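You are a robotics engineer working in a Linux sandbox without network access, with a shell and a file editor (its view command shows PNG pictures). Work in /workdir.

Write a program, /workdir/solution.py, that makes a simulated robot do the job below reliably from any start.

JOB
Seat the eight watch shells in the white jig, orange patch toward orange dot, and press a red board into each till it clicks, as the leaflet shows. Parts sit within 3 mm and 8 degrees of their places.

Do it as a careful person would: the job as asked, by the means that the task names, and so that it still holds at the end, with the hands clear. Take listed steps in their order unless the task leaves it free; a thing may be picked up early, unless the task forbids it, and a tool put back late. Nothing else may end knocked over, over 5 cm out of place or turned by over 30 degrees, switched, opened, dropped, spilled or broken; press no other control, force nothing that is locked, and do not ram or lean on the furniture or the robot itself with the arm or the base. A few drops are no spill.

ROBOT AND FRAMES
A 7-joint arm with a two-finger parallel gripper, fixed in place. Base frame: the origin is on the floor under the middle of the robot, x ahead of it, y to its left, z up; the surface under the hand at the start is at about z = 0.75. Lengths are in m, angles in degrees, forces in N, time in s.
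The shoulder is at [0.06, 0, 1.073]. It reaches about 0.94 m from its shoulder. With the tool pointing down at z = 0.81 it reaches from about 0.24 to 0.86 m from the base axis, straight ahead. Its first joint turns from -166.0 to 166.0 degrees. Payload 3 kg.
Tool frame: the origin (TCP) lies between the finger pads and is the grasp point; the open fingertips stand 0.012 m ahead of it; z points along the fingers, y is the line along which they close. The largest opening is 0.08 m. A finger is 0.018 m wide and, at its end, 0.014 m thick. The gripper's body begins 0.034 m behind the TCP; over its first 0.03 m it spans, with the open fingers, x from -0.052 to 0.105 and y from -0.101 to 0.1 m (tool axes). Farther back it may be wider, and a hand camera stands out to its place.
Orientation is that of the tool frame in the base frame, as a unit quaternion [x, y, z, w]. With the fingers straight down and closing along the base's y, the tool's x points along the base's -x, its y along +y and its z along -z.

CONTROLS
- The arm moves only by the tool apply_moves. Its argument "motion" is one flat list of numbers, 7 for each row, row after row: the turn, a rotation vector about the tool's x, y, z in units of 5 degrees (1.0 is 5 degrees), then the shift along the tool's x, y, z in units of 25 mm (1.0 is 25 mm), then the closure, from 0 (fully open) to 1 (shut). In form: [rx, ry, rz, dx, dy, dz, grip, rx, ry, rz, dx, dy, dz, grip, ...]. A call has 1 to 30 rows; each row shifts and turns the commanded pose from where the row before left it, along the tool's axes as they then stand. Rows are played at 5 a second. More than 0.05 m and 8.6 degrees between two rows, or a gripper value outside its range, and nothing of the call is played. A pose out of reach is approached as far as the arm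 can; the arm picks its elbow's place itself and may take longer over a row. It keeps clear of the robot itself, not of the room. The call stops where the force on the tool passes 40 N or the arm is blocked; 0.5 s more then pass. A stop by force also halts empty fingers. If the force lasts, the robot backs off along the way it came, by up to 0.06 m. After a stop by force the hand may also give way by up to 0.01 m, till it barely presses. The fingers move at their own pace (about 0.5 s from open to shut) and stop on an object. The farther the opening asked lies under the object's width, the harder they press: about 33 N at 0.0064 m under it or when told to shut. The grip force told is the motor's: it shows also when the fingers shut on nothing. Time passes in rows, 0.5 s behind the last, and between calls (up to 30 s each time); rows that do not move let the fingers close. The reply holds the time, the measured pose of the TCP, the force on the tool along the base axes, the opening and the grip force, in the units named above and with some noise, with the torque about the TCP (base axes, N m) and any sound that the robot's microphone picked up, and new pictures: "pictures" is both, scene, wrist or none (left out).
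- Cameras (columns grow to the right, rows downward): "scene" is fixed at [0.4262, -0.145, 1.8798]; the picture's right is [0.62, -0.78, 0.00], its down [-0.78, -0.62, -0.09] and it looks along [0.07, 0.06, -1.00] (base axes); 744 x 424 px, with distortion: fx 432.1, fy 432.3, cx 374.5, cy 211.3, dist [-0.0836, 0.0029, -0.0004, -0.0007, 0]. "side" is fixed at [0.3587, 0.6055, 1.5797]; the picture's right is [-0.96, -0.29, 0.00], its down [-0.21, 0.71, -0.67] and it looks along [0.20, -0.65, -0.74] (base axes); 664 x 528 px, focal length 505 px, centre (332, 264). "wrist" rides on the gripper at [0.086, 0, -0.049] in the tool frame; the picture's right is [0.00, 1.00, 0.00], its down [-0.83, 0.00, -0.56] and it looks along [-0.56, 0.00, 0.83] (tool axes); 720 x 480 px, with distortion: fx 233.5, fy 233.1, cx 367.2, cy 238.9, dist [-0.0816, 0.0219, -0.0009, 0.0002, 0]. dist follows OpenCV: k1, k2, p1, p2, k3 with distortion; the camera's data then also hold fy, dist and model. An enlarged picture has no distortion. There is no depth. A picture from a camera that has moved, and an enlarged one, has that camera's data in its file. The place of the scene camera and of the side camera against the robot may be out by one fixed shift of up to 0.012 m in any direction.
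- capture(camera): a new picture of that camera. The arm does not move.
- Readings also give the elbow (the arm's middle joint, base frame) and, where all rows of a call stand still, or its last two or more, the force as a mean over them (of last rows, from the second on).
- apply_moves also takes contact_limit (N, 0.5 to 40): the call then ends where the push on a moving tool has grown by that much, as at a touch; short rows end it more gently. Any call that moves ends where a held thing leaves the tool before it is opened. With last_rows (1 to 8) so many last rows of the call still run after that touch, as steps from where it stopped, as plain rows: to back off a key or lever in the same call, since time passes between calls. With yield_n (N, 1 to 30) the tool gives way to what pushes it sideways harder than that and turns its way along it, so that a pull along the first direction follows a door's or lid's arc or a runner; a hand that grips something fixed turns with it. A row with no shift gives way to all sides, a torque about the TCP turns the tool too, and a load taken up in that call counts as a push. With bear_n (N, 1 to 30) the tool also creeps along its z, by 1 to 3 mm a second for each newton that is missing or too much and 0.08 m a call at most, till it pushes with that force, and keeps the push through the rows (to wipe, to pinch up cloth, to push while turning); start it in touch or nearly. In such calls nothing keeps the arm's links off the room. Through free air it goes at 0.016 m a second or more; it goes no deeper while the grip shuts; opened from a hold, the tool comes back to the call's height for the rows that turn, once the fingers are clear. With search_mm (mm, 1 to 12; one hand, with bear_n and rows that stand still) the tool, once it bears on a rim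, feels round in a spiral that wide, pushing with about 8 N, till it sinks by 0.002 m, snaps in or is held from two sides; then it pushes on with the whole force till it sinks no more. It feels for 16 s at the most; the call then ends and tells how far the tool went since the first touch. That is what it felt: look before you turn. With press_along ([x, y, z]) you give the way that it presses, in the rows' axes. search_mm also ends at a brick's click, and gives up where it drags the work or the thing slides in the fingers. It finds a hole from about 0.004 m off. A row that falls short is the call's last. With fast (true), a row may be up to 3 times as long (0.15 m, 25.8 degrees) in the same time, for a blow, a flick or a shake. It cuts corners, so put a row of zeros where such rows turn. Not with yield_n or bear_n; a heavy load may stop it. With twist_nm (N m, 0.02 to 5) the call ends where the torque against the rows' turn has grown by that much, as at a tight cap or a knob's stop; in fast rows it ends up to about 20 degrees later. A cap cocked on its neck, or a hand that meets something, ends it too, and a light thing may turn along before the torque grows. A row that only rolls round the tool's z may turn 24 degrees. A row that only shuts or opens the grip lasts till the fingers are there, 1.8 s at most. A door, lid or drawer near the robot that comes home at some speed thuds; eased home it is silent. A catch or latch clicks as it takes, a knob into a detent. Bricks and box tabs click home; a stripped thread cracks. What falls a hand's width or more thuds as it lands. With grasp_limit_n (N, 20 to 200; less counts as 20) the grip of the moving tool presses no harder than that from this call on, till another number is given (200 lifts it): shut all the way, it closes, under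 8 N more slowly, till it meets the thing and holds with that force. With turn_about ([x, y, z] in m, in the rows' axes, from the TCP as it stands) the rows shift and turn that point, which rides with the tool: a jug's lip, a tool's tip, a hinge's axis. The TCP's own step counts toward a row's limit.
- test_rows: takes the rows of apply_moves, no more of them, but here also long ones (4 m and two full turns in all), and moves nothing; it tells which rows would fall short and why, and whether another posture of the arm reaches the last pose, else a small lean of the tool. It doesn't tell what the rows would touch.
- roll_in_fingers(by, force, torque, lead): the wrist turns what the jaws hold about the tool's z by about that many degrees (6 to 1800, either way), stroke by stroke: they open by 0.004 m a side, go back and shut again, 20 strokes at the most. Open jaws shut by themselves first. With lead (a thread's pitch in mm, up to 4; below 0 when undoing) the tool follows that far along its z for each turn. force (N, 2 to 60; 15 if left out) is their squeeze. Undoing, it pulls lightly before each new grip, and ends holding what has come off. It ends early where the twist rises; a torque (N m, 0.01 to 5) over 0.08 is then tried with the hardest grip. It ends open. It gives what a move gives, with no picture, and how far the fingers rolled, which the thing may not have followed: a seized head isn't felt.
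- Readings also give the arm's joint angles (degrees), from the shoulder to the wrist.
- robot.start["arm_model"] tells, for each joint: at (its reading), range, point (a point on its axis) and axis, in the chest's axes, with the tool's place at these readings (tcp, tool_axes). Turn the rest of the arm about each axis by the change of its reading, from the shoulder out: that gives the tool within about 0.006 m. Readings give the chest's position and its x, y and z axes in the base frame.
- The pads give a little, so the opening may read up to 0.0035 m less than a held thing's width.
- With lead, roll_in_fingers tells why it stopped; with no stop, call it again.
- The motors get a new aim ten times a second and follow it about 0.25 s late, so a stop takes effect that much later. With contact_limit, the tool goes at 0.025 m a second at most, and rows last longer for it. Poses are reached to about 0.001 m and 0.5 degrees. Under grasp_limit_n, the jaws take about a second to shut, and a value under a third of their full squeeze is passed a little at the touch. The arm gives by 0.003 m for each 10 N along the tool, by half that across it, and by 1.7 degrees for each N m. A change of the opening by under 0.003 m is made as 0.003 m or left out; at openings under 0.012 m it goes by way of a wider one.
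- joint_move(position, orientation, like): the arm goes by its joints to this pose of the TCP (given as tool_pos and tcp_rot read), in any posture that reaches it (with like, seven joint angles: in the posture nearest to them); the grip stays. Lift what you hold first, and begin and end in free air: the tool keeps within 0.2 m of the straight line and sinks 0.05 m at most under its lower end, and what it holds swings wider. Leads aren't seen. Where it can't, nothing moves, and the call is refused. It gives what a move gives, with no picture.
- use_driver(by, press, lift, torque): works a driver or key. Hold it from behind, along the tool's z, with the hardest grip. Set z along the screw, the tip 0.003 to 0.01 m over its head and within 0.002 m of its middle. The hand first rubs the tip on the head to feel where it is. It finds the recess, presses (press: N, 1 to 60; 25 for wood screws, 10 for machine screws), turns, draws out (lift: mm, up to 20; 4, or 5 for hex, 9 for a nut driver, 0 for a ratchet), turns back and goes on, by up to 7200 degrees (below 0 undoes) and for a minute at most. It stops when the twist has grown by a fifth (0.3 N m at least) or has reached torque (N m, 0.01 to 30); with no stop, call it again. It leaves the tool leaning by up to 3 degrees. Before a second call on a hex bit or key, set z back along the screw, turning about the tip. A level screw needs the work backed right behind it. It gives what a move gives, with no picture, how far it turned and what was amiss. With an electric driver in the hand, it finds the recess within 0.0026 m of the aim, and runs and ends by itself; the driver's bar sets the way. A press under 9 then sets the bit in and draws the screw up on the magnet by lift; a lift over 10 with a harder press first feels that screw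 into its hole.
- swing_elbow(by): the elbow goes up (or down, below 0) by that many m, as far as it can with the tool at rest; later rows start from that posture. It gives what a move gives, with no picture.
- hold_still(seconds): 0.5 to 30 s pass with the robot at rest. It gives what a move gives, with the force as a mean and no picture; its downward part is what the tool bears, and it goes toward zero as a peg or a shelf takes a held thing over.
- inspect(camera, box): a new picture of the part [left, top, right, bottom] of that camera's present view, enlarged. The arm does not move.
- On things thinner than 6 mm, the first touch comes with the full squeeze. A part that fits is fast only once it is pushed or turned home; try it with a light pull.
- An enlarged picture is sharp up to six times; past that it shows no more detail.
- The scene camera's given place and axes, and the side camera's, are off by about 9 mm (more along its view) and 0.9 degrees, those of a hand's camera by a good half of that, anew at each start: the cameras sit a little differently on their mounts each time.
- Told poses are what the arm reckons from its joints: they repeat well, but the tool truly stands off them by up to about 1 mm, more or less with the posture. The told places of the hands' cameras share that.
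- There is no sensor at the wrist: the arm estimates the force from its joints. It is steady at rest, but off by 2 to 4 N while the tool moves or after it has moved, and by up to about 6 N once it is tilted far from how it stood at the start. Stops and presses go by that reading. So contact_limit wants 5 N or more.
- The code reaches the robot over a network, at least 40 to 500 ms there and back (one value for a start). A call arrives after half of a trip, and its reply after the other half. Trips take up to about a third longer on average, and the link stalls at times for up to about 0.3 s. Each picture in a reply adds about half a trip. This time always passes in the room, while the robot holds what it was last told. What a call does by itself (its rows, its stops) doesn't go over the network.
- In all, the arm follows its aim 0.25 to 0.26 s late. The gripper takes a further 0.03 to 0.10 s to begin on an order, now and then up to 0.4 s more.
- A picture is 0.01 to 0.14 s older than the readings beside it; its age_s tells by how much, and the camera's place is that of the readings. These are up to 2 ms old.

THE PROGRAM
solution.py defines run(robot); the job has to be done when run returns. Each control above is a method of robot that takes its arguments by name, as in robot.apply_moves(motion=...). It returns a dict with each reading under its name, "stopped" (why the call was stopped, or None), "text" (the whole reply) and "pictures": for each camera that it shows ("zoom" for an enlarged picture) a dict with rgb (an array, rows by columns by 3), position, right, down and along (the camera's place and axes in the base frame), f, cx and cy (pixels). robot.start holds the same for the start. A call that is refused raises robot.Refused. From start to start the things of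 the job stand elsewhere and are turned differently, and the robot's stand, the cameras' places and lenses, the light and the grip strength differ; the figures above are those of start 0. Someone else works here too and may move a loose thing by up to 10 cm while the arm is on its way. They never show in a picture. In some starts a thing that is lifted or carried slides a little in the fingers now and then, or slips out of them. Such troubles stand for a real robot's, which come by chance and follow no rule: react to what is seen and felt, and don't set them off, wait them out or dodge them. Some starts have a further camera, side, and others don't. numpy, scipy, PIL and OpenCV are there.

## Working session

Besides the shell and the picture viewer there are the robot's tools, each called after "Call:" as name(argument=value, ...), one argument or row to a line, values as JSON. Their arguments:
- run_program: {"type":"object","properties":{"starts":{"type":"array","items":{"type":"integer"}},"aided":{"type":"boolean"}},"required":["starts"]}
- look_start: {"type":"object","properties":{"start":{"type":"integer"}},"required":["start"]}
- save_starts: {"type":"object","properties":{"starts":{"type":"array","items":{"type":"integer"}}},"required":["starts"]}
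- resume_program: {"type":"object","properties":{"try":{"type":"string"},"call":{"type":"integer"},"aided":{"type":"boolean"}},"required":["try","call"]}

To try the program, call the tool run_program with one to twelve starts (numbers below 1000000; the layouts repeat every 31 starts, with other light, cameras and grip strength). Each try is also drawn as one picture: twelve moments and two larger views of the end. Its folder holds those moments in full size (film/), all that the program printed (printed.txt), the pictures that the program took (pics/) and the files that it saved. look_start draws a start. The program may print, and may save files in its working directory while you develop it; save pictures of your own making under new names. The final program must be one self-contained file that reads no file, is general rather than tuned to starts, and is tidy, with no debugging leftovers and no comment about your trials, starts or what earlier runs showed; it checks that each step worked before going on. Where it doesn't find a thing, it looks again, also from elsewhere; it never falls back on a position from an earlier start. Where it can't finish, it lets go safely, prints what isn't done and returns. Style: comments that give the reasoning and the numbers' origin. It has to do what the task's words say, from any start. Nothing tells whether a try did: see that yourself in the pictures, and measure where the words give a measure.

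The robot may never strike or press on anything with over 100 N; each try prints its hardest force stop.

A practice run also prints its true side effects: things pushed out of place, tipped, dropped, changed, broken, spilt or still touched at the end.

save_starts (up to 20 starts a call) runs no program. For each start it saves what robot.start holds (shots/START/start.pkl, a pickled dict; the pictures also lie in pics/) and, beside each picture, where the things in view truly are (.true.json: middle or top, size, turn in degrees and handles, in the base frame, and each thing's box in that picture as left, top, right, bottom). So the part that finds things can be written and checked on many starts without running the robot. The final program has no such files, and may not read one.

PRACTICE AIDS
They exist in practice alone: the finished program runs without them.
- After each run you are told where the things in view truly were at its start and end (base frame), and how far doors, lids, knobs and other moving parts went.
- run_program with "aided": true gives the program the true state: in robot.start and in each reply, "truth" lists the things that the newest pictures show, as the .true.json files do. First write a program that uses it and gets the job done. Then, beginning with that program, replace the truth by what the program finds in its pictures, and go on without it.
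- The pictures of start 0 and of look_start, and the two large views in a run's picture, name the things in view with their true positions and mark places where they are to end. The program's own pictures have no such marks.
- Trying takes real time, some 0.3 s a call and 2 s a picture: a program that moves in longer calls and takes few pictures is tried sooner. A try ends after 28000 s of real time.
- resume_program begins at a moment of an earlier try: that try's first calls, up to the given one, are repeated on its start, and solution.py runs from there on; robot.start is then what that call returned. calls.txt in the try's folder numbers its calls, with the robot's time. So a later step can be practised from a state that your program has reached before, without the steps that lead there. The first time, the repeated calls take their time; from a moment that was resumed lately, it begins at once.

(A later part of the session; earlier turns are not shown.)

```bash
cd /workdir && cat src/b_arm.py src/c_place.py
```

```text
# ---------------------------------------------------------------- the arm

SHOULDER = np.array([0.06, 0.0, 1.073])
DOWN = spin("y", 180)  # The fingers point down and the camera is on the side of -x.
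FULL_OPENING = 0.08
TIP = 0.012            # From the TCP to the fingertips.
GRIP_FORCE = 20        # The least there is.
TOUCH_FORCE = 9        # Well over the force reading's error of 4 N.


def ramp(values):
    return np.maximum(values, 0)


def wrapped(degrees):
    return (degrees + 180) % 360 - 180


def posture(tools):
    """With the elbow up: the reach to spare and the wrist's three joint angles, the last one
    from the middle of its range. The lengths are those of robot.start["arm_model"]."""
    upper_arm, forearm_length, kink, offset, hand = 0.3266, 0.3928, np.radians(12.1), 0.088, 0.207
    x, y, z = (tools[..., :3, i] for i in range(3))
    knuckle = tools[..., :3, 3] - hand * z - SHOULDER
    forearm = unit(knuckle)
    for _ in range(6):  # The forearm's line and the wrist's place depend on each other.
        aside = unit(forearm - dot(forearm, z)[..., None] * z)
        wrist = knuckle - offset * aside
        span, out = norm(wrist, axis=-1), unit(wrist * (1, 1, 0))
        cosine = (span ** 2 + forearm_length ** 2 - upper_arm ** 2) / (2 * span * forearm_length)
        slope = (np.arcsin(wrist[..., 2] / span) - np.arccos(np.clip(cosine, -1, 1)) - kink)[..., None]
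        forearm = out * np.cos(slope) + UP * np.sin(slope)
    twist = np.degrees(np.arctan2(dot(aside, y), -dot(aside, x)))
    return (upper_arm + forearm_length - span, angle(np.cross(forearm, z), np.cross(UP, out)),
            angle(forearm, z), wrapped(twist + 45))


def strain(tools):
    """How awkward these poses are for the arm. It is infinite out of reach, where the wrist is
    so nearly straight that it might flip over, and at the last joint's ends, 164 degrees out."""
    spare, roll, bend, twist = posture(tools)
    cost = (1500 * ramp(0.025 - spare) + 1.5 * ramp(22 - bend) + 0.3 * ramp(roll - 45)
            + ramp(abs(twist) - 145))
    return np.where((spare > 0.002) & (bend > 11) & (roll < 100) & (abs(twist) < 161), cost, np.inf)


def lean_and_yaw(tool):
    """A tool's turn as a lean (rotation vector) that follows a turn about the vertical."""
    lean = unit(np.cross(-UP, tool[:3, 2])) * np.radians(angle(-UP, tool[:3, 2]))
    return lean, heading(-Rotation.from_rotvec(-lean).apply(tool[:3, 0]))


def line(a, b, step, least=1):
    """Poses on the straight way from a to b, each within a row's limits of the one before."""
    (lean_a, yaw_a), (lean_b, yaw_b) = lean_and_yaw(a), lean_and_yaw(b)
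    turn = wrapped(yaw_b - yaw_a)
    turning = abs(turn) + np.degrees(norm(lean_b - lean_a))
    count = int(np.ceil(max(least, apart(a, b)[0] / step, turning / 8)))
    parts = np.arange(1, count + 1) / count
    leans = Rotation.from_rotvec(lean_a + np.outer(parts, lean_b - lean_a)).as_matrix()
    places = a[:3, 3] + np.outer(parts, b[:3, 3] - a[:3, 3])
    return list(pose(leans, places) @ spin("z", yaw_a + parts * turn) @ DOWN)


def twist_evenly(route):
    """The route with the tool so turned that the last joint goes evenly from its first angle
    to its final one, and so never through the gap in its range."""
    twists = posture(route)[3]
    return route @ spin("z", np.linspace(twists[0], twists[-1], len(route)) - twists)


def finger_points(opening):
    """The fingers are 18 mm wide and 13.5 thick at the tips; behind the TCP they slant outward."""
    one = np.vstack([lattice(np.linspace(-9, 9, 7), np.linspace(0, 13.5 + 0.45 * ramp(-z), 6), [z])
                     for z in (12, 8, 4, 0, -6, -12, -20, -28)]) + (0, opening / 2, 0)
    return np.vstack([one, one * (1, -1, 1)])


HAND_POINTS = np.vstack([
    lattice(np.linspace(-21, 21, 8), np.linspace(-102, 102, 35), [-32]),    # Underside, 2 mm spare.
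    lattice((-27, 27), np.linspace(-104, 104, 27), [-44]),
    lattice((-34, 0, 34), np.linspace(-104, 104, 15), (-60, -100)),
    lattice([-54], np.linspace(-104, 104, 15), (-60, -100)),                # Cable.
    lattice(np.linspace(68, 107, 7), np.linspace(-17, 17, 6), (-34, -66)),  # Camera.
    lattice((-65, 0, 65), (-65, 0, 65), (-120, -200, -290))])               # Wrist.


class Arm:
    """Moves, grip and wrist camera, in poses of the base frame."""

    def __init__(self, robot):
        self.robot, self.reading = robot, robot.start
        self.aim = self.tool  # Rows go on from the commanded pose, so it is kept track of.
        self.closure = 1 - self.opening / FULL_OPENING
        self.heard = ""
        self.first_picture = robot.start["pictures"]["wrist"]
        self.mount = inv(self.tool) @ View(self.first_picture).told
        self.correction = np.eye(4)

    @property
    def tool(self):
        return pose(Rotation.from_quat(self.reading["tcp_rot"]).as_matrix(), self.reading["tool_pos"])

    @property
    def opening(self):
        return self.reading["gripper_width"]

    @property
    def holding(self):
        return self.closure == 1 and self.opening > 1.5 * MM

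    def follow(self, poses, pressing=False, **options):
        """Play rows through these poses; tells whether they ran to their end."""
        for first in range(0, len(poses), 30):
            batch, motion = poses[first:first + 30], []
            for a, b in zip([self.aim] + batch, batch):
                step = inv(a) @ b
                motion += [*Rotation.from_matrix(step[:3, :3]).as_rotvec(degrees=True) / 5,
                           *step[:3, 3] / 0.025, np.clip(self.closure, 0, 1)]
            self.reading = self.robot.apply_moves(motion=[float(v) for v in motion], **options)
            self.heard += str(self.reading.get("heard") or "")
            self.aim = batch[-1]
            if self.reading["stopped"] or "out of reach" in self.reading["text"]:
                self.aim = self.tool
                return False
            if not pressing:
                # The tool scatters by 0.3 mm round its aim, so one reading only counts for a
                # third; a larger gap is no scatter.
                gap = inv(self.aim) @ self.tool
                weight = 1 if norm(gap[:3, 3]) > 1.5 * MM else 1 / 3
                self.aim = self.aim @ nudge(
                    weight * np.r_[Rotation.from_matrix(gap[:3, :3]).as_rotvec(), gap[:3, 3]])
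        return True

    def run_through(self, corners, step=0.035):
        """Go through free air from pose to pose. The still row at the end steadies pictures."""
        goal = corners[-1]
        for _ in range(3):
            rows = [row for a, b in zip([self.aim, *corners], corners) for row in line(a, b, step)]
            if not self.follow(rows + [goal]):
                raise Trouble(self.reading["stopped"] or "the way leads out of reach")
            distance, turn = apart(self.tool, goal)
            if distance < 1.5 * MM and turn < 1.5:
                return
            corners = [goal]
        raise Trouble("the arm doesn't get to its place")

    def move(self, goal, step=0.012):
        self.run_through([goal], step)

    def feel(self, goal, step=2 * MM, force=TOUCH_FORCE):
        """Go slowly until a touch; gives the way that was left."""
        self.follow(line(self.aim, goal, step), pressing=True, contact_limit=force)
        return apart(self.tool, goal)[0]

    def open(self, opening):
        self.closure = 1 - opening / FULL_OPENING
        self.follow([self.aim] * 3, pressing=True, grasp_limit_n=GRIP_FORCE)

    def route(self, goal):
        """The straight way from here to a pose, with poses enough for the last joint's turn."""
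        twist = abs(posture(goal)[3] - posture(self.aim)[3])
        return np.array([self.aim] + line(self.aim, goal, 0.025, twist / 6))

    def raise_elbow(self):
        """The arm leaves its elbow wherever a turn has put it, but `posture` counts on it up."""
        if abs(self.reading["joint angles"][2]) > 20:
            self.reading = self.robot.swing_elbow(by=0.3)
            self.aim = self.tool

    def unwind(self, goal):
        """Go by the joints to a pose near the start's height, in the usual posture."""
        like = [float(heading(goal[:3, 3] - SHOULDER)), -10, 0, 130, 0, 60, 0]
        self.reading = self.robot.joint_move(
            position=goal[:3, 3].tolist(), like=like,
            orientation=Rotation.from_matrix(goal[:3, :3]).as_quat().tolist())
        self.aim = self.tool

    def picture(self):
        return View(self.robot.capture(camera="wrist")["pictures"]["wrist"], self.correction)

    def close_up(self, point, radius):
        """An enlarged picture of what lies within `radius` of a point."""
        view = View(self.first_picture)
        view.pose = self.tool @ self.mount @ self.correction
        # Pictures are 3 by 2, and a box under 120 x 80 pixels gains no detail.
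        half = np.clip(radius * view.scale(point), 40, view.size[1] / 2) * np.array([1.5, 1])
        middle = np.clip(view.project(point), half, view.size - half)
        box = [int(v) for v in (*(middle - half), *(middle + half))]
        view = View(self.robot.inspect(camera="wrist", box=box)["pictures"]["zoom"], self.correction)
        for finger in np.split(finger_points(self.opening), 2):
            for piece in finger[finger[:, 2] >= 0], finger[finger[:, 2] <= 0]:
                outline = cv2.convexHull(view.project(carry(self.tool, piece)).astype(np.int32))
                cv2.fillConvexPoly(view.fingers, outline, 1)
        return view


# ---------------------------------------------------------------- the jig

# The jig's frame lies on its plate amid the nests; x points away from the dots, and y away
# from the robot. The nests are listed as they are filled: the far row first.
PLATE, NEST_FLOOR = 12 * MM, 4 * MM  # Heights over the table and over the plate.
NESTS = [shift(x * MM, y * MM, NEST_FLOOR) for y in (35, -35) for x in (-105, -35, 35, 105)]
DOTS = np.array([nest[:3, 3] - (29 * MM, 0, NEST_FLOOR) for nest in NESTS])
DOT_SIZE = 7 * MM


def spot_jig(view):
    """The rough pose of the jig in a picture, or None. Any two orange spots 70 mm apart are
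    tried as neighbours in a row; the white plate and the dark round it settle which they are."""
    masks = colours(view.rgb)
    spots = [view.on_plane([blob.mean(axis=0)], TABLE_Z + PLATE)[0]
             for blob in blobs(masks["orange"], 3)[:60]]
    plate = lattice(np.linspace(-142, 142, 20), (-75, -64, 0, 64), [0])
    beyond = lattice((-172, -160, 160, 172), (-70, -50, -30, 30, 50, 70), [0])
    best, least = None, 14  # Out of 18: eight dots, and ten for the plate.
    for a, b in permutations(spots, 2):
        if abs(norm(b - a) - 0.07) > 0.005:
            continue
        for first in DOTS:
            frame = shift(*a) @ spin("z", heading(b - a)) @ shift(*-first)
            gaps = norm(carry(frame, DOTS)[:, None] - spots, axis=2).min(axis=1)
            inner, outer = (sample(np.float32(masks["pale"]), view.project(carry(frame, points))[None])
                            for points in (plate, beyond))
            score = np.sum(ramp(1 - (gaps / 0.015) ** 2)) + 10 * (inner.mean() - outer.mean())
            if score > least:
                best, least = frame, score
    return best


def measure_dots(view, jig):
    """Each dot that is seen whole, as its number and the pixel of its middle."""
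    grid = np.dstack(np.meshgrid(*[np.arange(-16, 16, 0.25) * MM] * 2, [0.0]))
    eye, found = (inv(jig) @ view.pose)[:3, 3], []
    for number, place in enumerate(DOTS):
        points = carry(jig, place + grid)
        # Seen flatly from +x, a dot lies partly behind its nest.
        if eye[0] - place[0] > 0.6 * eye[2] or not view.shows(points).all():
            continue
        r, g, b = np.moveaxis(sample(view.rgb, view.project(points)), -1, 0)
        glow = np.where(g > b, r - b, 0)
        glow -= np.median(glow)
        for blob in blobs(glow > max(0.5 * glow.max(), 20), 200):
            patch = points[blob[:, 1], blob[:, 0]]
            short, long = 4 * np.sqrt(np.linalg.eigvalsh(np.cov(patch[:, :2].T)))
            if short > 0.9 * long and abs(long / DOT_SIZE - 1) < 0.15:
                found.append((number, view.project(patch.mean(axis=0))))
    return found


def dot_misses(view, jig, dots):
    """How far (mm, across the line of sight) measured dots lie from where they should."""
    places = carry(jig, DOTS)
    return np.ravel([(view.project(places[number]) - pixel) / view.scale(places[number]) / MM
                     for number, pixel in dots])


def calibrate(views, jig):
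    """The camera's correction and the jig's pose that agree best with the dots in all views."""
    sights = [(view, measure_dots(view, jig)) for view in views]

    def unpack(x):
        return (nudge(np.r_[np.radians(x[:3]), x[3:6] * MM]),
                jig @ shift(*x[6:9] * MM) @ spin("z", x[9]))

    def misses(x):
        correction, frame = unpack(x)
        for view in views:
            view.pose = view.told @ correction
        # The last term leans on the table's told height, which the views fix least well.
        return np.concatenate([dot_misses(view, frame, dots) for view, dots in sights]
                              + [x * 0.01, [(frame[2, 3] - PLATE - TABLE_Z) / MM]])

    fit = least_squares(misses, np.zeros(10), loss="soft_l1", f_scale=0.3)
    if sum(len(dots) >= 2 for _, dots in sights) < 4 or np.median(abs(fit.fun)) > 0.4:
        raise Trouble("the camera can't be calibrated on the dots")
    return unpack(fit.x)


SKIRT = BOARD.edges[BOARD.edges[:, 9] == OUTLINE, :3] * MM


def wedged(frames):
    """How far a board at these poses in the jig's frame reaches in under the nests."""
    points = carry(frames, SKIRT)
    x, y = abs(abs(abs(points[..., 0]) - 0.07) - 0.035), abs(abs(points[..., 1]) - 0.035)
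    return np.minimum(22.8 * MM - x, 19.8 * MM - y).max(axis=-1)


def way_out(frame):
    """Poses along the plate that lead a wedged board into the open: of all straight slides with
    an even turn, the one that keeps it under the nests for the shortest way and least deeply."""
    moves = lattice(range(-44, 45, 2), range(-44, 45, 2), [0])
    parts = np.linspace(0, 1, 13)[1:]
    best, least = None, np.inf
    for turn in range(-60, 61, 5):
        turned = shift(*frame[:3, 3]) @ spin("z", parts * turn) @ pose(frame[:3, :3])
        free = moves[wedged(pose(place=moves) @ turned[-1]) < -1.5 * MM]
        ways = pose(place=free[:, None] * parts[:, None]) @ turned
        lengths = np.hypot(norm(free, axis=1), 0.02 * np.radians(turn))
        costs = lengths * (1 + np.mean(ramp(wedged(ways) / MM + 1) ** 2, axis=1))
        if len(costs) and costs.min() < least:
            best, least = ways[np.argmin(costs)], costs.min()
    return best


# ---------------------------------------------------------------- the table

FINGER_ROW = 300  # The open fingers fill the wrist picture from here down.


@dataclass(eq=False)
class Part:
    kind: Kind
    pose: np.ndarray
    nest: int = None  # Where it sits; None while it is loose.
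    clicked: bool = False

    @property
    def place(self):
        return self.pose[:3, 3]

    @property
    def body(self):
        return carry(self.pose, self.kind.body)


class Terrain:
    """The heights of jig, tray, mat and leaflet, on a 1 mm grid in the jig's frame."""
    MIDDLE = np.array([800, 600])
    RESTS = lattice((-102, -34, 34, 102), (-47, 47), [12])  # The white blocks on the mat.

    def __init__(self, jig, views=()):
        self.jig, self.table = jig, jig[2, 3] - PLATE
        self.heights = np.full(2 * self.MIDDLE[::-1], self.table, np.float32)
        self.block(jig, 0, -4, 300, 160, 0)
        self.block(jig, 0, -4, 344, 26, -2)  # Tabs and bolts.
        for nest in NESTS:
            self.block(jig @ nest, 0, 0, 45, 39, 0)
            for x, y in product((-1, 1), repeat=2):  # Corner guides.
                self.block(jig @ nest, 18.2 * x, 18.2 * y, 8.5, 2.5, 3.5)
                self.block(jig @ nest, 21.2 * x, 15 * y, 2.5, 9, 3.5)
        self.blue, self.leaflet = [], None
        for view in views:
            masks = colours(cv2.GaussianBlur(view.rgb, (0, 0), 0.7))
            self.add_blue_things(view, masks)
            if self.leaflet is None:
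                self.add_leaflet(view, masks)

    def cells(self, points):
        cells = np.round(carry(inv(self.jig), points)[..., :2] / MM).astype(np.int32) + self.MIDDLE
        return np.clip(cells, 0, 2 * self.MIDDLE - 1).astype(np.int32)

    def under(self, points, heights=None):
        cells = self.cells(points)
        return (self.heights if heights is None else heights)[cells[..., 1], cells[..., 0]]

    def block(self, frame, x, y, length, width, top):
        """Add a box, given in mm in a level frame."""
        corners = carry(frame, lattice((x - length / 2, x + length / 2),
                                       (y - width / 2, y + width / 2), [top]))[[0, 1, 3, 2]]
        layer = cv2.fillConvexPoly(np.zeros_like(self.heights), self.cells(corners), corners[0, 2])
        np.maximum(self.heights, layer, out=self.heights)

    def add_blue_things(self, view, masks):
        """Tray and mat are both 280 x 200 mm; the mat is told by its rests."""
        for blob in blobs(masks["blue"][:FINGER_ROW + 20], 3000):
            outline = cv2.convexHull(blob.astype(np.int32))[:, 0]
            for top in (4, 25):  # The outline is the mat's top or the tray's rim.
                flat = view.on_plane(outline, self.table + top * MM)[:, :2]
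                middle, sides, turn = cv2.minAreaRect(np.float32(flat))
                frame = shift(*middle, self.table) @ spin("z", turn + 90 * (sides[1] > sides[0]))
                rests = carry(frame, np.vstack([self.RESTS + (0, y * MM, 0) for y in (-16, 0, 16)]))
                is_mat = sample(np.float32(masks["pale"]), view.project(rests)[None]).mean() > 0.6
                if (is_mat != (top == 4) or np.any(abs(np.sort(sides) - (0.2, 0.28)) > 0.015)
                        or any(apart(frame, other)[0] < 0.15 for other in self.blue)):
                    continue
                self.blue.append(frame)
                self.block(frame, 0, 0, 280, 200, 4)
                if is_mat:
                    for x, y, z in self.RESTS / MM:
                        self.block(frame, x, y, 14, 44, z)
                else:
                    for side in (-1, 1):
                        self.block(frame, 133 * side, 0, 16, 202, 25)
                        self.block(frame, 0, 93 * side, 282, 16, 25)

    def add_leaflet(self, view, masks):
        """The leaflet is the wide, pale thing behind the jig. Its foot is 420 mm long, and it
        rises by 265 mm over 146."""
        pixels = np.argwhere(masks["pale"][:FINGER_ROW])[:, ::-1]
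        local = carry(inv(self.jig), view.on_plane(pixels, self.table))
        behind = np.zeros(masks["pale"].shape, bool)
        # The jig ends 76 mm behind its middle, the table 400 behind and 600 beside it.
        behind[pixels[:, 1], pixels[:, 0]] = (abs(local[:, 1] - 0.22) < 0.125) & (abs(local[:, 0]) < 0.5)
        for blob in blobs(behind, 1000):
            points = view.on_plane(blob, self.table)
            left, right = (points[np.argmax(points @ self.jig[:3, :3] @ (side, -2, 0))] for side in (-1, 1))
            if abs(norm(right - left) - 0.42) < 0.06:
                frame = shift(*(left + right) / 2) @ spin("z", heading(right - left))
                width = 430 + abs(norm(right - left) / MM - 420)
                for y in range(0, 160, 4):
                    self.block(frame, 0, y, width, 4, min(8 + y * 265 / 146, 270))
                self.leaflet = carry(frame, np.vstack([lattice((-215, 215), [0], [0]),
                                                       lattice((215, -215), [146], [265])]))
                return

    def with_parts(self, parts):
        heights = self.heights.copy()
        brush = lattice((-1, 0, 1), (-1, 0, 1), [0])
        for part in parts:
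            points = (part.body[:, None] + brush).reshape(-1, 3)
            cells = self.cells(points)
            np.maximum.at(heights, (cells[:, 1], cells[:, 0]), points[:, 2])
        return heights

    def table_mask(self, view):
        """Where a picture shows the table and what lies on it, less the leaflet and its drawings."""
        mask = np.zeros(view.rgb.shape[:2], np.float32)
        table = blobs(colours(view.rgb)["table"][:FINGER_ROW], 3000)
        if table:
            cv2.fillConvexPoly(mask, cv2.convexHull(np.vstack(table).astype(np.int32)), 1)
        if self.leaflet is not None:
            rim = np.linspace(self.leaflet, np.roll(self.leaflet, -1, axis=0), 12, axis=1)
            cv2.fillPoly(mask, [view.project(rim.reshape(-1, 3)).astype(np.int32)], 0)
        return mask

    def sightings(self, view):
        """What might be parts, as kind and place. They are sought in a top view with 2 mm cells:
        a board is a red patch, a shell a grey one with a dark wall about 17 mm from its middle."""
        across = (np.arange(-half, half, 2) * MM for half in self.MIDDLE)
        grid = carry(self.jig, np.dstack(np.meshgrid(*across, [6 * MM - PLATE])))
        pixels = view.project(grid)
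        allowed = ((sample(self.table_mask(view), pixels) > 0.5) & view.shows(grid)
                   & (angle(view.pose[:3, 3] - grid, UP) < 52))
        top = sample(cv2.GaussianBlur(view.rgb, (0, 0), 0.6), pixels)
        masks, brightness = colours(top), top.max(axis=2)
        dark = brightness < 0.7 * cv2.morphologyEx(brightness, cv2.MORPH_CLOSE, np.ones((11, 11)))
        ring = np.float32(abs(norm(np.indices((25, 25)) - 12, axis=0) - 8.5) < 0.5)
        wall = cv2.filter2D(cv2.dilate(np.float32(dark), np.ones((3, 3))), -1, ring / ring.sum())
        red, grey = (cv2.GaussianBlur(np.float32(masks[name]), (0, 0), size)
                     for name, size in (("red", 5), ("pale", 3)))
        found = []
        # The limits lie midway between what parts score (over 0.3 and 0.6) and other things.
        for kind, score, least in ((BOARD, red, 0.17), (SHELL, grey * wall ** 2, 0.45)):
            for column, row in peaks(score * allowed, 15, least, 16):
                point = grid[row, column]
                # What lies on the jig seems farther off than it is.
                raised = view.on_plane([pixels[row, column]], point[2] + PLATE + NEST_FLOOR)[0]
                on_jig = np.all(abs(carry(inv(self.jig), [raised])[0, :2]) < (0.145, 0.075))
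                found.append((kind, raised if on_jig else point))
        return found

    def crowding(self, points, heights):
        """A cost for how little room these points have sideways; infinite where they touch.
        Heights are known to about 1.5 mm, so that much is let pass."""
        near = points[points[:, 2] < self.table + 0.28]
        ring = carry(spin("z", np.arange(0, 360, 45)), [(MM, 0, 0)])
        for room, cost in ((0, np.inf), (1, 110), (2, 45), (3, 15), (4.5, 5), (7, 2)):
            if np.any(self.under(near + room * ring, heights) > near[:, 2] + 1.5 * MM):
                return cost
        return 0


# ---------------------------------------------------------------- grips

@dataclass(eq=False)
class Grip:
    tool: np.ndarray  # In the part's frame.
    held: np.ndarray  # The part in the tool's frame, once the jaws have squared it up.
    opening: float
    width: float
    cost: float


def make_grip(kind, square, width, pitch, roll, twist):
    """The grip that is turned so from the square one, or None if the fingers can't take it.
    A pitch (above 0 it lifts the camera) keeps the pads flat on the part; a roll or twist is
    for parts that can't be taken otherwise, and turns them as the jaws shut."""
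    back = spin("y", pitch) @ shift(z=-kind.grip_depth)
    tool, squared = square @ spin("z", twist) @ spin("x", roll) @ back, square @ back
    lowest = kind.grip_at[2] + kind.grip_depth - TIP
    rise = shift(z=ramp(lowest - carry(squared, finger_points(width))[:, 2].min()))
    tool, squared = rise @ tool, rise @ squared
    x, y, z = carry(inv(tool), kind.handle).T
    between = (abs(x) < 9 * MM) & (z < TIP - MM)
    if not between.any():
        return None
    bite = TIP - z[between].min()
    opening = 2 * (abs(y[(abs(x) < 10 * MM) & (z < TIP + MM)]).max() + kind.play)
    x, y, z = carry(inv(tool), kind.body).T
    struck = (abs(x) < 10 * MM) & (abs(abs(y) - opening / 2 - 7 * MM) < 8 * MM) & (z < TIP)
    if bite < 4.5 * MM or struck.any() or carry(squared, HAND_POINTS)[:, 2].min() < 3 * MM:
        return None
    cost = (0.4 * abs(pitch) + 1.2 * ramp(abs(pitch - 8) - 18) + 2.5 * abs(roll) + 1.5 * abs(twist)
            + 20 * (roll != 0 or twist != 0))
    return Grip(tool, inv(squared), opening, width, cost)


def all_grips(kind):
    grips = []
    for (axis, width, cost), side in product(kind.grips, (1, -1)):
        y = side * np.array(axis, float)
        z = unit(y[2] * y - UP)
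        square = pose(np.column_stack([np.cross(y, z), y, z]), kind.grip_at)
        for turns in product(range(-18, 52, 6), (-16, -8, 0, 8, 16), (-24, -12, 0, 12, 24)):
            grip = make_grip(kind, square, width, *turns)
            if grip:
                grip.cost += cost
                grips.append(grip)
    return grips


def cheapest(costs, further_cost):
    """The index with the least sum of both costs, and that sum. The further cost is slow to
    reckon, so it is asked for only while it can matter."""
    best, least = None, np.inf
    for index in np.argsort(costs):
        if costs[index] >= least:
            break
        total = costs[index] + further_cost(index)
        if total < least:
            best, least = index, total
    return best, least
```

```bash
cd /workdir && cat src/d_job.py
```

```text
# ---------------------------------------------------------------- the job

HOVER = 55 * MM   # From this far back the camera sees a part whole, past the fingertips.
LET_GO = 11 * MM  # Opened by this, the fingers clear a nest's floor, 7.6 mm wider than a shell.


def hand_points(opening, kind=None, held=None):
    """Points on the hand and on what it holds, in the tool's frame."""
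    load = [carry(held, kind.body)] if kind else []
    return np.vstack([HAND_POINTS, finger_points(opening)] + load)


class Job:
    def __init__(self, robot):
        self.robot, self.arm = robot, Arm(robot)
        self.grips = {kind: all_grips(kind) for kind in (SHELL, BOARD)}
        self.jig = self.terrain = None
        self.home = self.arm.tool
        self.parts = []           # All that are known, but for the one in the hand.
        self.load = None          # The part in the hand, posed in the tool's frame.
        self.failed_grips = []    # Tool poses that were tried in vain.
        self.surveys = 0
        self.surveyed = False     # Whether the loose parts lie where they were last seen.

    # ------------------------------------------------------------ getting about

    def hand(self):
        load = (self.load.kind, self.load.pose) if self.load else ()
        return hand_points(self.arm.opening, *load)

    def heights(self, without=None):
        return self.terrain.with_parts([part for part in self.parts if part is not without])

    def travel(self, goal):
        """Go up, across and down to a pose. The way is kept low, so that a part that slips
        falls only a few cm, but over anything loose, which may have been moved."""
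        arm, points = self.arm, self.hand()
        heights = cv2.dilate(np.maximum(self.heights(), self.terrain.table + 0.04), np.ones((21, 21)))
        straight = arm.route(goal)
        bulge = np.sin(np.linspace(0, np.pi, len(straight)))[:, None] * self.jig[:3, 1]
        routes = []
        for bow in (0, -0.06, 0.06, -0.14, 0.14):  # To get round the leaflet or the robot's base.
            route = twist_evenly(pose(place=bow * bulge) @ straight)
            swept = carry(route, points)
            lifts = (self.terrain.under(swept, heights) - swept[..., 2]).max(axis=1) + 0.008
            route[:, 2, 3] = np.maximum(route[:, 2, 3], (route[:, 2, 3] + lifts).max())
            cost = 300 * abs(bow) + 600 * ramp(lifts.max()) + np.minimum(strain(route), 2000).mean()
            routes.append((cost, list(route)))
        route = min(routes, key=lambda entry: entry[0])[1]
        arm.run_through([route[0], *route, route[-1], goal])  # Doubled, corners aren't cut.
        arm.raise_elbow()

    def rise(self, by=0.045):
        self.arm.move(shift(z=by) @ self.arm.tool)

    # ------------------------------------------------------------ looking

    def find_jig(self):
        """Find the jig, first toward the table's middle as the scene camera shows it, and
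        calibrate the wrist camera on it."""
        arm = self.arm
        scene = View(self.robot.capture(camera="scene")["pictures"]["scene"])
        table = blobs(colours(scene.rgb)["table"], 3000)
        middle = np.median(scene.on_plane(np.vstack(table)[::20], TABLE_Z), axis=0) if table \
            else arm.tool[:3, 3]
        for turn, reach in ((0, 0.53), (0, 0.44), (25, 0.5), (-25, 0.5), (50, 0.5), (-50, 0.5)):
            goal = (shift(*SHOULDER[:2]) @ spin("z", heading(middle - SHOULDER) + turn)
                    @ shift(reach, 0, TABLE_Z + 0.24) @ DOWN)
            arm.run_through(twist_evenly(arm.route(goal)))
            jig = spot_jig(arm.picture())
            if jig is not None:
                break
        else:
            raise Trouble("the jig isn't to be seen")
        self.jig, self.terrain = jig, Terrain(jig)
        # Turns about the vertical show the camera's sideways error, leans its error in height.
        views = []
        for yaw, pitch, roll, height in ((90, 0, 18, 0.11), (90, 0, -18, 0.11), (180, 25, 0, 0.13),
                                         (170, 0, 0, 0.13), (90, 0, 0, 0.11), (10, 25, 0, 0.13),
                                         (0, 0, 0, 0.07)):
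            self.travel(jig @ shift(z=height) @ spin("z", yaw) @ DOWN @ spin("y", pitch) @ spin("x", roll))
            views.append(arm.picture())
        arm.correction, self.jig = calibrate(views, jig)
        self.terrain = Terrain(self.jig)
        self.home = self.jig @ shift(0, -0.1, 0.3) @ spin("z", 90) @ DOWN

    def look_at(self, kind, point, tries=2):
        """The pose of a part of this kind near a point, from close by, or None. Glare or a
        battery may hide it, so each further try is from another side."""
        tools = np.concatenate([shift(*point) @ spin("z", np.arange(0, 360, 15)) @ DOWN @ shift(x, 0, -z)
                                for x, z in ((0, 0.12), (0.07, 0.13), (0.15, 0.2))])
        heights, points = self.heights(), self.hand()
        costs = (strain(tools) + 300 * norm(tools[:, :3, 3] - point, axis=1)
                 + 0.05 * angle(tools[:, :3, 0], self.arm.tool[:3, 0]))
        fits = [(FAIR_FIT, None)]
        for _ in range(tries):
            index, _ = cheapest(
                costs, lambda i: 20 * self.terrain.crowding(carry(tools[i], points), heights))
            if index is None:
                break
            self.travel(tools[index])
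            fits.append(search(self.arm.close_up(point, 0.04), kind, point, 0.025))
            if fits[-1][0] > GOOD_FIT:
                break
            costs += 100 * (angle(tools[:, :3, 0], tools[index, :3, 0]) < 80)
        return best_fit(fits)[1]

    def survey(self):
        """Map the table from above, and look closely at all that may be a loose part."""
        self.arm.open(FULL_OPENING)
        # The fingers pass over the leaflet's top. Each survey is from somewhat other places.
        aside, back = ((0, 0.1), (0.05, 0.15), (-0.05, 0.06))[self.surveys % 3]
        self.surveys += 1
        views = []
        for x in (0, -0.3, 0.3):
            self.travel(self.jig @ shift(x + aside, -back, 0.36) @ spin("z", 90) @ DOWN)
            views.append(self.arm.picture())
        self.terrain = Terrain(self.jig, views)
        self.parts = [part for part in self.parts if part.nest is not None]
        # Of several sightings of one thing, that from the nearest camera is kept.
        sightings = sorted(((norm(point - view.pose[:3, 3]), kind, point) for view in views
                            for kind, point in self.terrain.sightings(view)), key=lambda s: s[0])
        waiting = []
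        for _, kind, point in sightings:
            if not any(kind is other and norm(point - place) < 0.022 for other, place in waiting):
                waiting.append((kind, point))
        while waiting:
            # Boards come first, since their dark pieces may have been taken for shells.
            waiting.sort(key=lambda s: (s[0] is SHELL, norm(s[1] - self.arm.tool[:3, 3])))
            kind, point = waiting.pop(0)
            known = any(norm(part.body - point, axis=1).min() < 0.01 if kind is SHELL
                        else part.kind is BOARD and norm((part.place - point)[:2]) < 0.018
                        for part in self.parts)
            if not known and sum(part.kind is kind for part in self.parts) < len(NESTS):
                self.note(kind, self.look_at(kind, point))
        self.surveyed = True

    def note(self, kind, frame):
        """Enter a part that was seen at this pose, if any; gives its entry."""
        if frame is None:
            return None
        part = next((part for part in self.parts
                     if part.kind is kind and apart(part.pose, frame)[0] < 0.01), None)
        if part is None:
            part = Part(kind, frame)
            self.parts.append(part)
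        if not part.clicked:  # Lifting a board that has clicked would take its shell along.
            part.pose = frame
            part.nest = next((nest for nest in range(len(NESTS)) if self.sits(kind, frame, nest)), None)
        return part

    def sits(self, kind, frame, nest):
        """Whether a part at this pose is down in that nest. The limits are its play there and
        the error of measuring; on a guide or a rim it would be 3.5 mm higher or tilted."""
        local = inv(self.jig @ NESTS[nest] @ shift(z=kind.seat_z)) @ frame
        return (norm(local[:2, 3]) < 2.5 * MM and abs(local[2, 3]) < 1.8 * MM
                and tilt(local) < 3.5 and abs(heading(local[:3, 0])) < 7)

    def seated(self, kind, nest):
        return next((part for part in self.parts if part.kind is kind and part.nest == nest), None)

    def look_again(self, kind, guess, within=0.012):
        """The pose of a part that is in view from where the hand is, or None."""
        return locate(self.arm.close_up(guess[:3, 3], 0.02 + within), kind, guess, within)

    def check_load(self):
        """Measure how the part lies in the fingers; tells whether it was seen."""
        if not self.arm.holding:
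            raise Trouble(f"the {self.load.kind.name} slipped out of the fingers")
        frame = self.look_again(self.load.kind, self.arm.tool @ self.load.pose, 0.015)
        if frame is not None:
            self.load.pose = inv(self.arm.tool) @ frame
        return frame is not None

    # ------------------------------------------------------------ taking and putting down

    def best_grip(self, part):
        """The best grip on a part as it lies, and its cost."""
        grips, heights = self.grips[part.kind], self.heights(without=part)
        tools = part.pose @ np.array([grip.tool for grip in grips])
        costs = (np.array([grip.cost for grip in grips]) + 0.2 * (180 - tilt(tools))
                 + np.maximum(strain(tools), strain(tools @ shift(z=-HOVER))))
        for failed in self.failed_grips:
            costs += 35 * ((norm(tools[:, :3, 3] - failed[:3, 3], axis=1) < 0.012)
                           & (norm(tools[:, :3, :3] - failed[:3, :3], axis=(1, 2)) < 0.4))
        way_in = pose(place=np.outer((0, -0.012, -HOVER), UP))
        index, cost = cheapest(costs, lambda i: self.terrain.crowding(
            carry(tools[i] @ way_in, hand_points(grips[i].opening)).reshape(-1, 3), heights))
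        # Lifting it would throw over a part that leans on it, so that one should go first.
        for other in self.parts:
            if other is not part and norm(other.place - part.place) < 0.07:
                gaps = other.body[:, None] - part.body
                over = gaps[norm(gaps[..., :2], axis=2) < 3 * MM, 2]
                cost += 300 * (len(over) > 0 and over.mean() > 0)
        return (None if index is None else grips[index]), cost

    def pick(self, parts):
        """Take the easiest of these parts and lift it."""
        arm = self.arm
        part, (grip, _) = min(((part, self.best_grip(part)) for part in parts), key=lambda p: p[1][1])
        for _ in range(3):
            if grip is None:
                raise Trouble(f"no grip reaches the {part.kind.name} at {part.place.round(2)}")
            arm.open(grip.opening)
            self.failed_grips.append(part.pose @ grip.tool)  # Struck off again if it works.
            self.travel(part.pose @ grip.tool @ shift(z=-HOVER))
            self.failed_grips.pop()
            frame = self.look_again(part.kind, part.pose)
            if frame is None:
                frame = self.look_at(part.kind, part.place)
            if frame is None or apart(frame, part.pose)[0] > 6 * MM:
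                raise Trouble(f"the {part.kind.name} is no longer where it was")
            part.pose = frame
            grip, _ = self.best_grip(part)
            if grip and apart(arm.tool, part.pose @ grip.tool)[1] < 15:
                break
        if grip is None:
            raise Trouble(f"no grip reaches the {part.kind.name} at {part.place.round(2)}")
        tool = part.pose @ grip.tool
        self.failed_grips.append(tool)
        if abs(arm.opening - grip.opening) > MM:
            arm.open(grip.opening)
        distance, turn = apart(arm.tool, tool @ shift(z=-HOVER))
        if distance > 6 * MM or turn > 4:
            self.travel(tool @ shift(z=-HOVER))
        arm.move(tool @ shift(z=-0.02))
        if arm.feel(tool) > 2 * MM:
            raise Trouble(f"the hand touched something on its way to the {part.kind.name}")
        arm.open(0)
        if not arm.holding or abs(arm.opening - grip.width) > 3 * MM:
            arm.open(grip.opening)
            raise Trouble(f"the fingers didn't get hold of the {part.kind.name}")
        self.failed_grips.pop()
        self.parts.remove(part)
        self.load = Part(part.kind, grip.held)
        self.slide_free()
        arm.move(shift(z=0.008) @ arm.tool, step=2 * MM)
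        self.rise(0.025)

    def slide_free(self):
        pass

    def release(self):
        """Let go and draw back; gives the pose that the part should have."""
        frame = self.arm.tool @ self.load.pose
        self.arm.open(self.arm.opening + LET_GO)
        self.load = None
        self.arm.move(self.arm.tool @ shift(z=-0.015), step=4 * MM)
        self.arm.move(self.arm.aim @ shift(z=0.015 - HOVER))
        return frame

    def set_aside(self):
        """Put the part in the hand on a free spot of the table, where it is easy to take."""
        kind, terrain, heights = self.load.kind, self.terrain, self.heights()
        free = cv2.distanceTransform(np.uint8(heights < terrain.table + MM), cv2.DIST_L2, 5) * MM
        # The table reaches 350 mm in front of the jig and 550 to its sides.
        spots = carry(self.jig, lattice(range(-420, 421, 20), range(-280, 101, 20), [-PLATE / MM]))
        spots = spots[terrain.under(spots, free) > 0.052]
        frames = (pose(self.jig[:3, :3], spots)[:, None] @ spin("z", np.arange(0, 360, 45))).reshape(-1, 4, 4)
        tools, next_tools = frames @ inv(self.load.pose), frames @ shift(*kind.grip_at) @ DOWN
        costs = strain(tools) + 3 * strain(next_tools) + 0.02 * angle(frames[:, :3, 0], self.jig[:3, 0])
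        costs += 40 * sum(norm(frames[:, :3, 3] - end[:3, 3], axis=1) for end in (self.jig, self.arm.tool))
        points, next_points = self.hand(), hand_points(0.04) - (0, 0, kind.grip_depth)
        index, _ = cheapest(costs, lambda i: 5 * terrain.crowding(
            np.vstack([carry(tools[i], points), carry(next_tools[i], next_points)]) + 4 * MM * UP, heights))
        if index is None:
            raise Trouble(f"there is no spot to put the {kind.name} down")
        self.travel(shift(z=0.03) @ tools[index])
        self.check_load()
        self.arm.move(shift(z=0.012) @ frames[index] @ inv(self.load.pose))
        self.arm.feel(frames[index] @ inv(self.load.pose), MM)
        frame = self.release()
        seen = self.look_again(kind, frame)
        part = self.note(kind, self.look_at(kind, frame[:3, 3]) if seen is None else seen)
        if part is None:
            raise Trouble(f"the {kind.name} isn't where it was put down")
        return part

    # ------------------------------------------------------------ assembling

    def fits_as_held(self, nest, slack=0):
        """Whether the part can go in as it is held: the hand about upright and clear of
        everything, its fingers in the gaps of the nest."""
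        kind = self.load.kind
        tool = NESTS[nest] @ shift(z=kind.seat_z) @ inv(self.load.pose)
        return (abs(angle(tool[:3, 1], np.array(kind.grips[0][0])) - 90) > 78 - slack
                and tilt(tool) > 150 - slack
                and np.isfinite(strain(self.jig @ tool) + self.terrain.crowding(
                    carry(self.jig @ tool, hand_points(self.arm.opening + LET_GO)), self.heights())))

    def find_seat(self, kind, nest):
        """Where the part has to go, measured in the posture that will put it there: the arm's
        errors of up to 1 mm change with its posture, and the fits have no more play than that."""
        seat = self.jig @ NESTS[nest]
        # Up and back, so that the part in the hand doesn't hide its seat.
        tool = seat @ inv(self.load.pose)
        self.travel(pose(place=0.055 * UP - 0.022 * unit(tool[:3, 0] * (1, 1, 0))) @ tool)
        if kind is SHELL:
            view = self.arm.picture()
            floor = sample(view.rgb, view.project(carry(seat, lattice(range(-16, 13, 2), range(-14, 15, 2), [0])))[None])
            if np.mean(colours(floor)["pale"] & (floor[..., 1] > 0.5 * floor[..., 1].max())) < 0.9:
                raise Trouble("something lies in the nest")
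            dots = [(n, pixel) for n, pixel in measure_dots(view, self.jig)
                    if norm(DOTS[n] - DOTS[nest]) < 0.11]
            # The pull toward no shift is a dot's error, 0.15 mm, over the arm's, 0.6 mm.
            fit = least_squares(lambda x: np.r_[dot_misses(view, shift(*x * MM) @ self.jig, dots), x / 4],
                                np.zeros(3))
            return shift(*fit.x * MM) @ seat
        shell = self.seated(SHELL, nest)
        frame = self.look_again(SHELL, shell.pose, 0.008)
        if frame is None or not self.sits(SHELL, frame, nest):
            shell.nest = None
            raise Trouble("the shell isn't free in its nest")
        return levelled(frame) @ shift(*BOARD_AIM)

    def put_in(self, nest):
        """Lower the part in the hand into its nest and let go of it there."""
        arm, kind = self.arm, self.load.kind
        seat = self.find_seat(kind, nest)
        for _ in range(4):
            arm.move(shift(z=0.013) @ seat @ inv(self.load.pose))
            if not (self.check_load() and self.fits_as_held(nest, slack=6)):
                break
            # Rims and guides stand 4 mm over the seat; the last correction is made above them.
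            arm.move(shift(z=0.007) @ seat @ inv(self.load.pose), step=2 * MM)
            arm.feel(seat @ inv(self.load.pose), MM, force=7)
            if not self.check_load():
                break
            local = inv(seat) @ arm.tool @ self.load.pose
            if local[2, 3] < 1.3 * MM and tilt(local) < 3:
                part = self.note(kind, self.look_again(kind, self.release(), 0.008))
                if part is None or part.nest != nest:
                    raise Trouble(f"the {kind.name} didn't stay in its seat")
                return
        raise Trouble(f"the {kind.name} doesn't go in as it is held")

    def press(self, board):
        """Press a board with the shut fingers until it clicks."""
        arm = self.arm
        # The shut fingertips are 26 x 18 mm and only fit lengthwise into the shell.
        on_top = shift(z=BOARD_TOP + TIP) @ spin("z", 90) @ DOWN
        self.travel(shift(z=0.045) @ levelled(board.pose) @ on_top)
        arm.open(0)
        nest, frame = board.nest, self.look_again(BOARD, board.pose, 0.008)
        if frame is None or not self.sits(BOARD, frame, nest):
            board.nest = None
            raise Trouble("the board doesn't lie in its shell")
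        touch = levelled(frame) @ on_top
        arm.move(shift(z=0.005) @ touch)
        arm.heard, idle = "", arm.reading["ft_force"][2]
        # The arm gives by 1 mm for 2 to 3 N. Push fits take up to 25 N; it stops itself at 40.
        for depth in np.arange(2, 20, 1.5) * MM:
            free = arm.follow(line(arm.aim, shift(z=-depth) @ touch, 1.6 * MM), pressing=True)
            board.clicked = "snap" in arm.heard or "click" in arm.heard
            if board.clicked or not free or arm.reading["ft_force"][2] - idle > 33:
                break
        arm.move(shift(z=0.03) @ touch, step=6 * MM)
        if not board.clicked:
            raise Trouble("the board didn't click")

    def loose(self, kind=None):
        return [part for part in self.parts if part.nest is None and kind in (None, part.kind)]

    def in_the_way(self):
        """Loose parts on the plate, or where the last batteries and the fingers stand out over it."""
        return [part for part in self.loose() if np.any(np.all(
            abs(carry(inv(self.jig), part.body)[:, :2] - (0.008, 0)) < (0.142, 0.076), axis=1))]

    def is_done(self, kind, nest):
        part = self.seated(kind, nest)
        return part is not None and (kind is SHELL or part.clicked)

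    def fill(self, kind, nest):
        """Get a part of this kind into that nest; a board is also pressed home."""
        if not self.surveyed:
            self.survey()
        for _ in range(len(self.in_the_way())):
            self.pick(self.in_the_way())
            self.check_load()
            self.set_aside()
        if not self.seated(kind, nest):
            choice = self.loose(kind)
            if not choice:
                raise Trouble(f"no loose {kind.name} is to be seen")
            for _ in range(3):
                self.pick(choice)
                if self.check_load() and self.fits_as_held(nest):
                    break
                choice = [self.set_aside()]
            else:
                raise Trouble(f"the {kind.name} can't be held as it has to go in")
            self.put_in(nest)
        if kind is BOARD:
            self.press(self.seated(BOARD, nest))

    def check_nests(self):
        """Look at each finished module once more."""
        for board in [part for part in self.parts if part.clicked]:
            frame = self.look_at(BOARD, board.place, tries=3)
            if frame is None or not self.sits(BOARD, frame, board.nest):
                self.parts.remove(board)
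                raise Trouble("a board has left its seat")

    def free_hand(self):
        """After a mishap: put down what is held, and draw the hand back."""
        arm = self.arm
        try:
            self.rise(0.03)
            if abs(arm.reading["joint angles"][4]) > 110 or arm.reading["joint angles"][5] < 3:
                arm.unwind(self.home)  # The wrist has flipped over.
            if self.load and arm.holding:
                self.check_load()
                self.set_aside()
        except (Trouble, self.robot.Refused) as trouble:
            print(f"While freeing the hand: {trouble}.")
            if self.load and arm.holding:  # Down where it is, until it touches.
                arm.feel(shift(z=self.terrain.table - arm.tool[2, 3]) @ arm.tool, force=6)
                arm.open(arm.opening + 8 * MM)
                arm.follow(line(arm.aim, arm.aim @ shift(z=-HOVER), 5 * MM))
        self.load = None

    def work(self):
        """Go through the leaflet's steps; gives those that are left."""
        steps = [(SHELL, 0), (BOARD, 0), *product((SHELL, BOARD), range(1, len(NESTS)))]
        failures, calibrated = Counter(), False
        while sum(failures.values()) < 30:
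            step = next(((kind, nest) for kind, nest in steps
                         if not self.is_done(kind, nest) and failures[kind, nest] < 6
                         and (kind is SHELL or self.seated(SHELL, nest))), None)
            try:
                if not calibrated:
                    self.find_jig()
                    calibrated = True
                if step is None:
                    self.check_nests()
                    self.travel(self.home)
                    break
                self.fill(*step)
            except (Trouble, self.robot.Refused) as trouble:
                print(f"Trouble: {trouble}.")
                failures[step] += 1
                self.surveyed = False
                self.free_hand()
        return [step for step in steps if not self.is_done(*step)]


def run(robot):
    left = Job(robot).work()
    if left:
        print("Not done:", ", ".join(f"{kind.name} in nest {nest + 1}" for kind, nest in left))
    else:
        print("All eight shells are seated, and each board has clicked home.")
```

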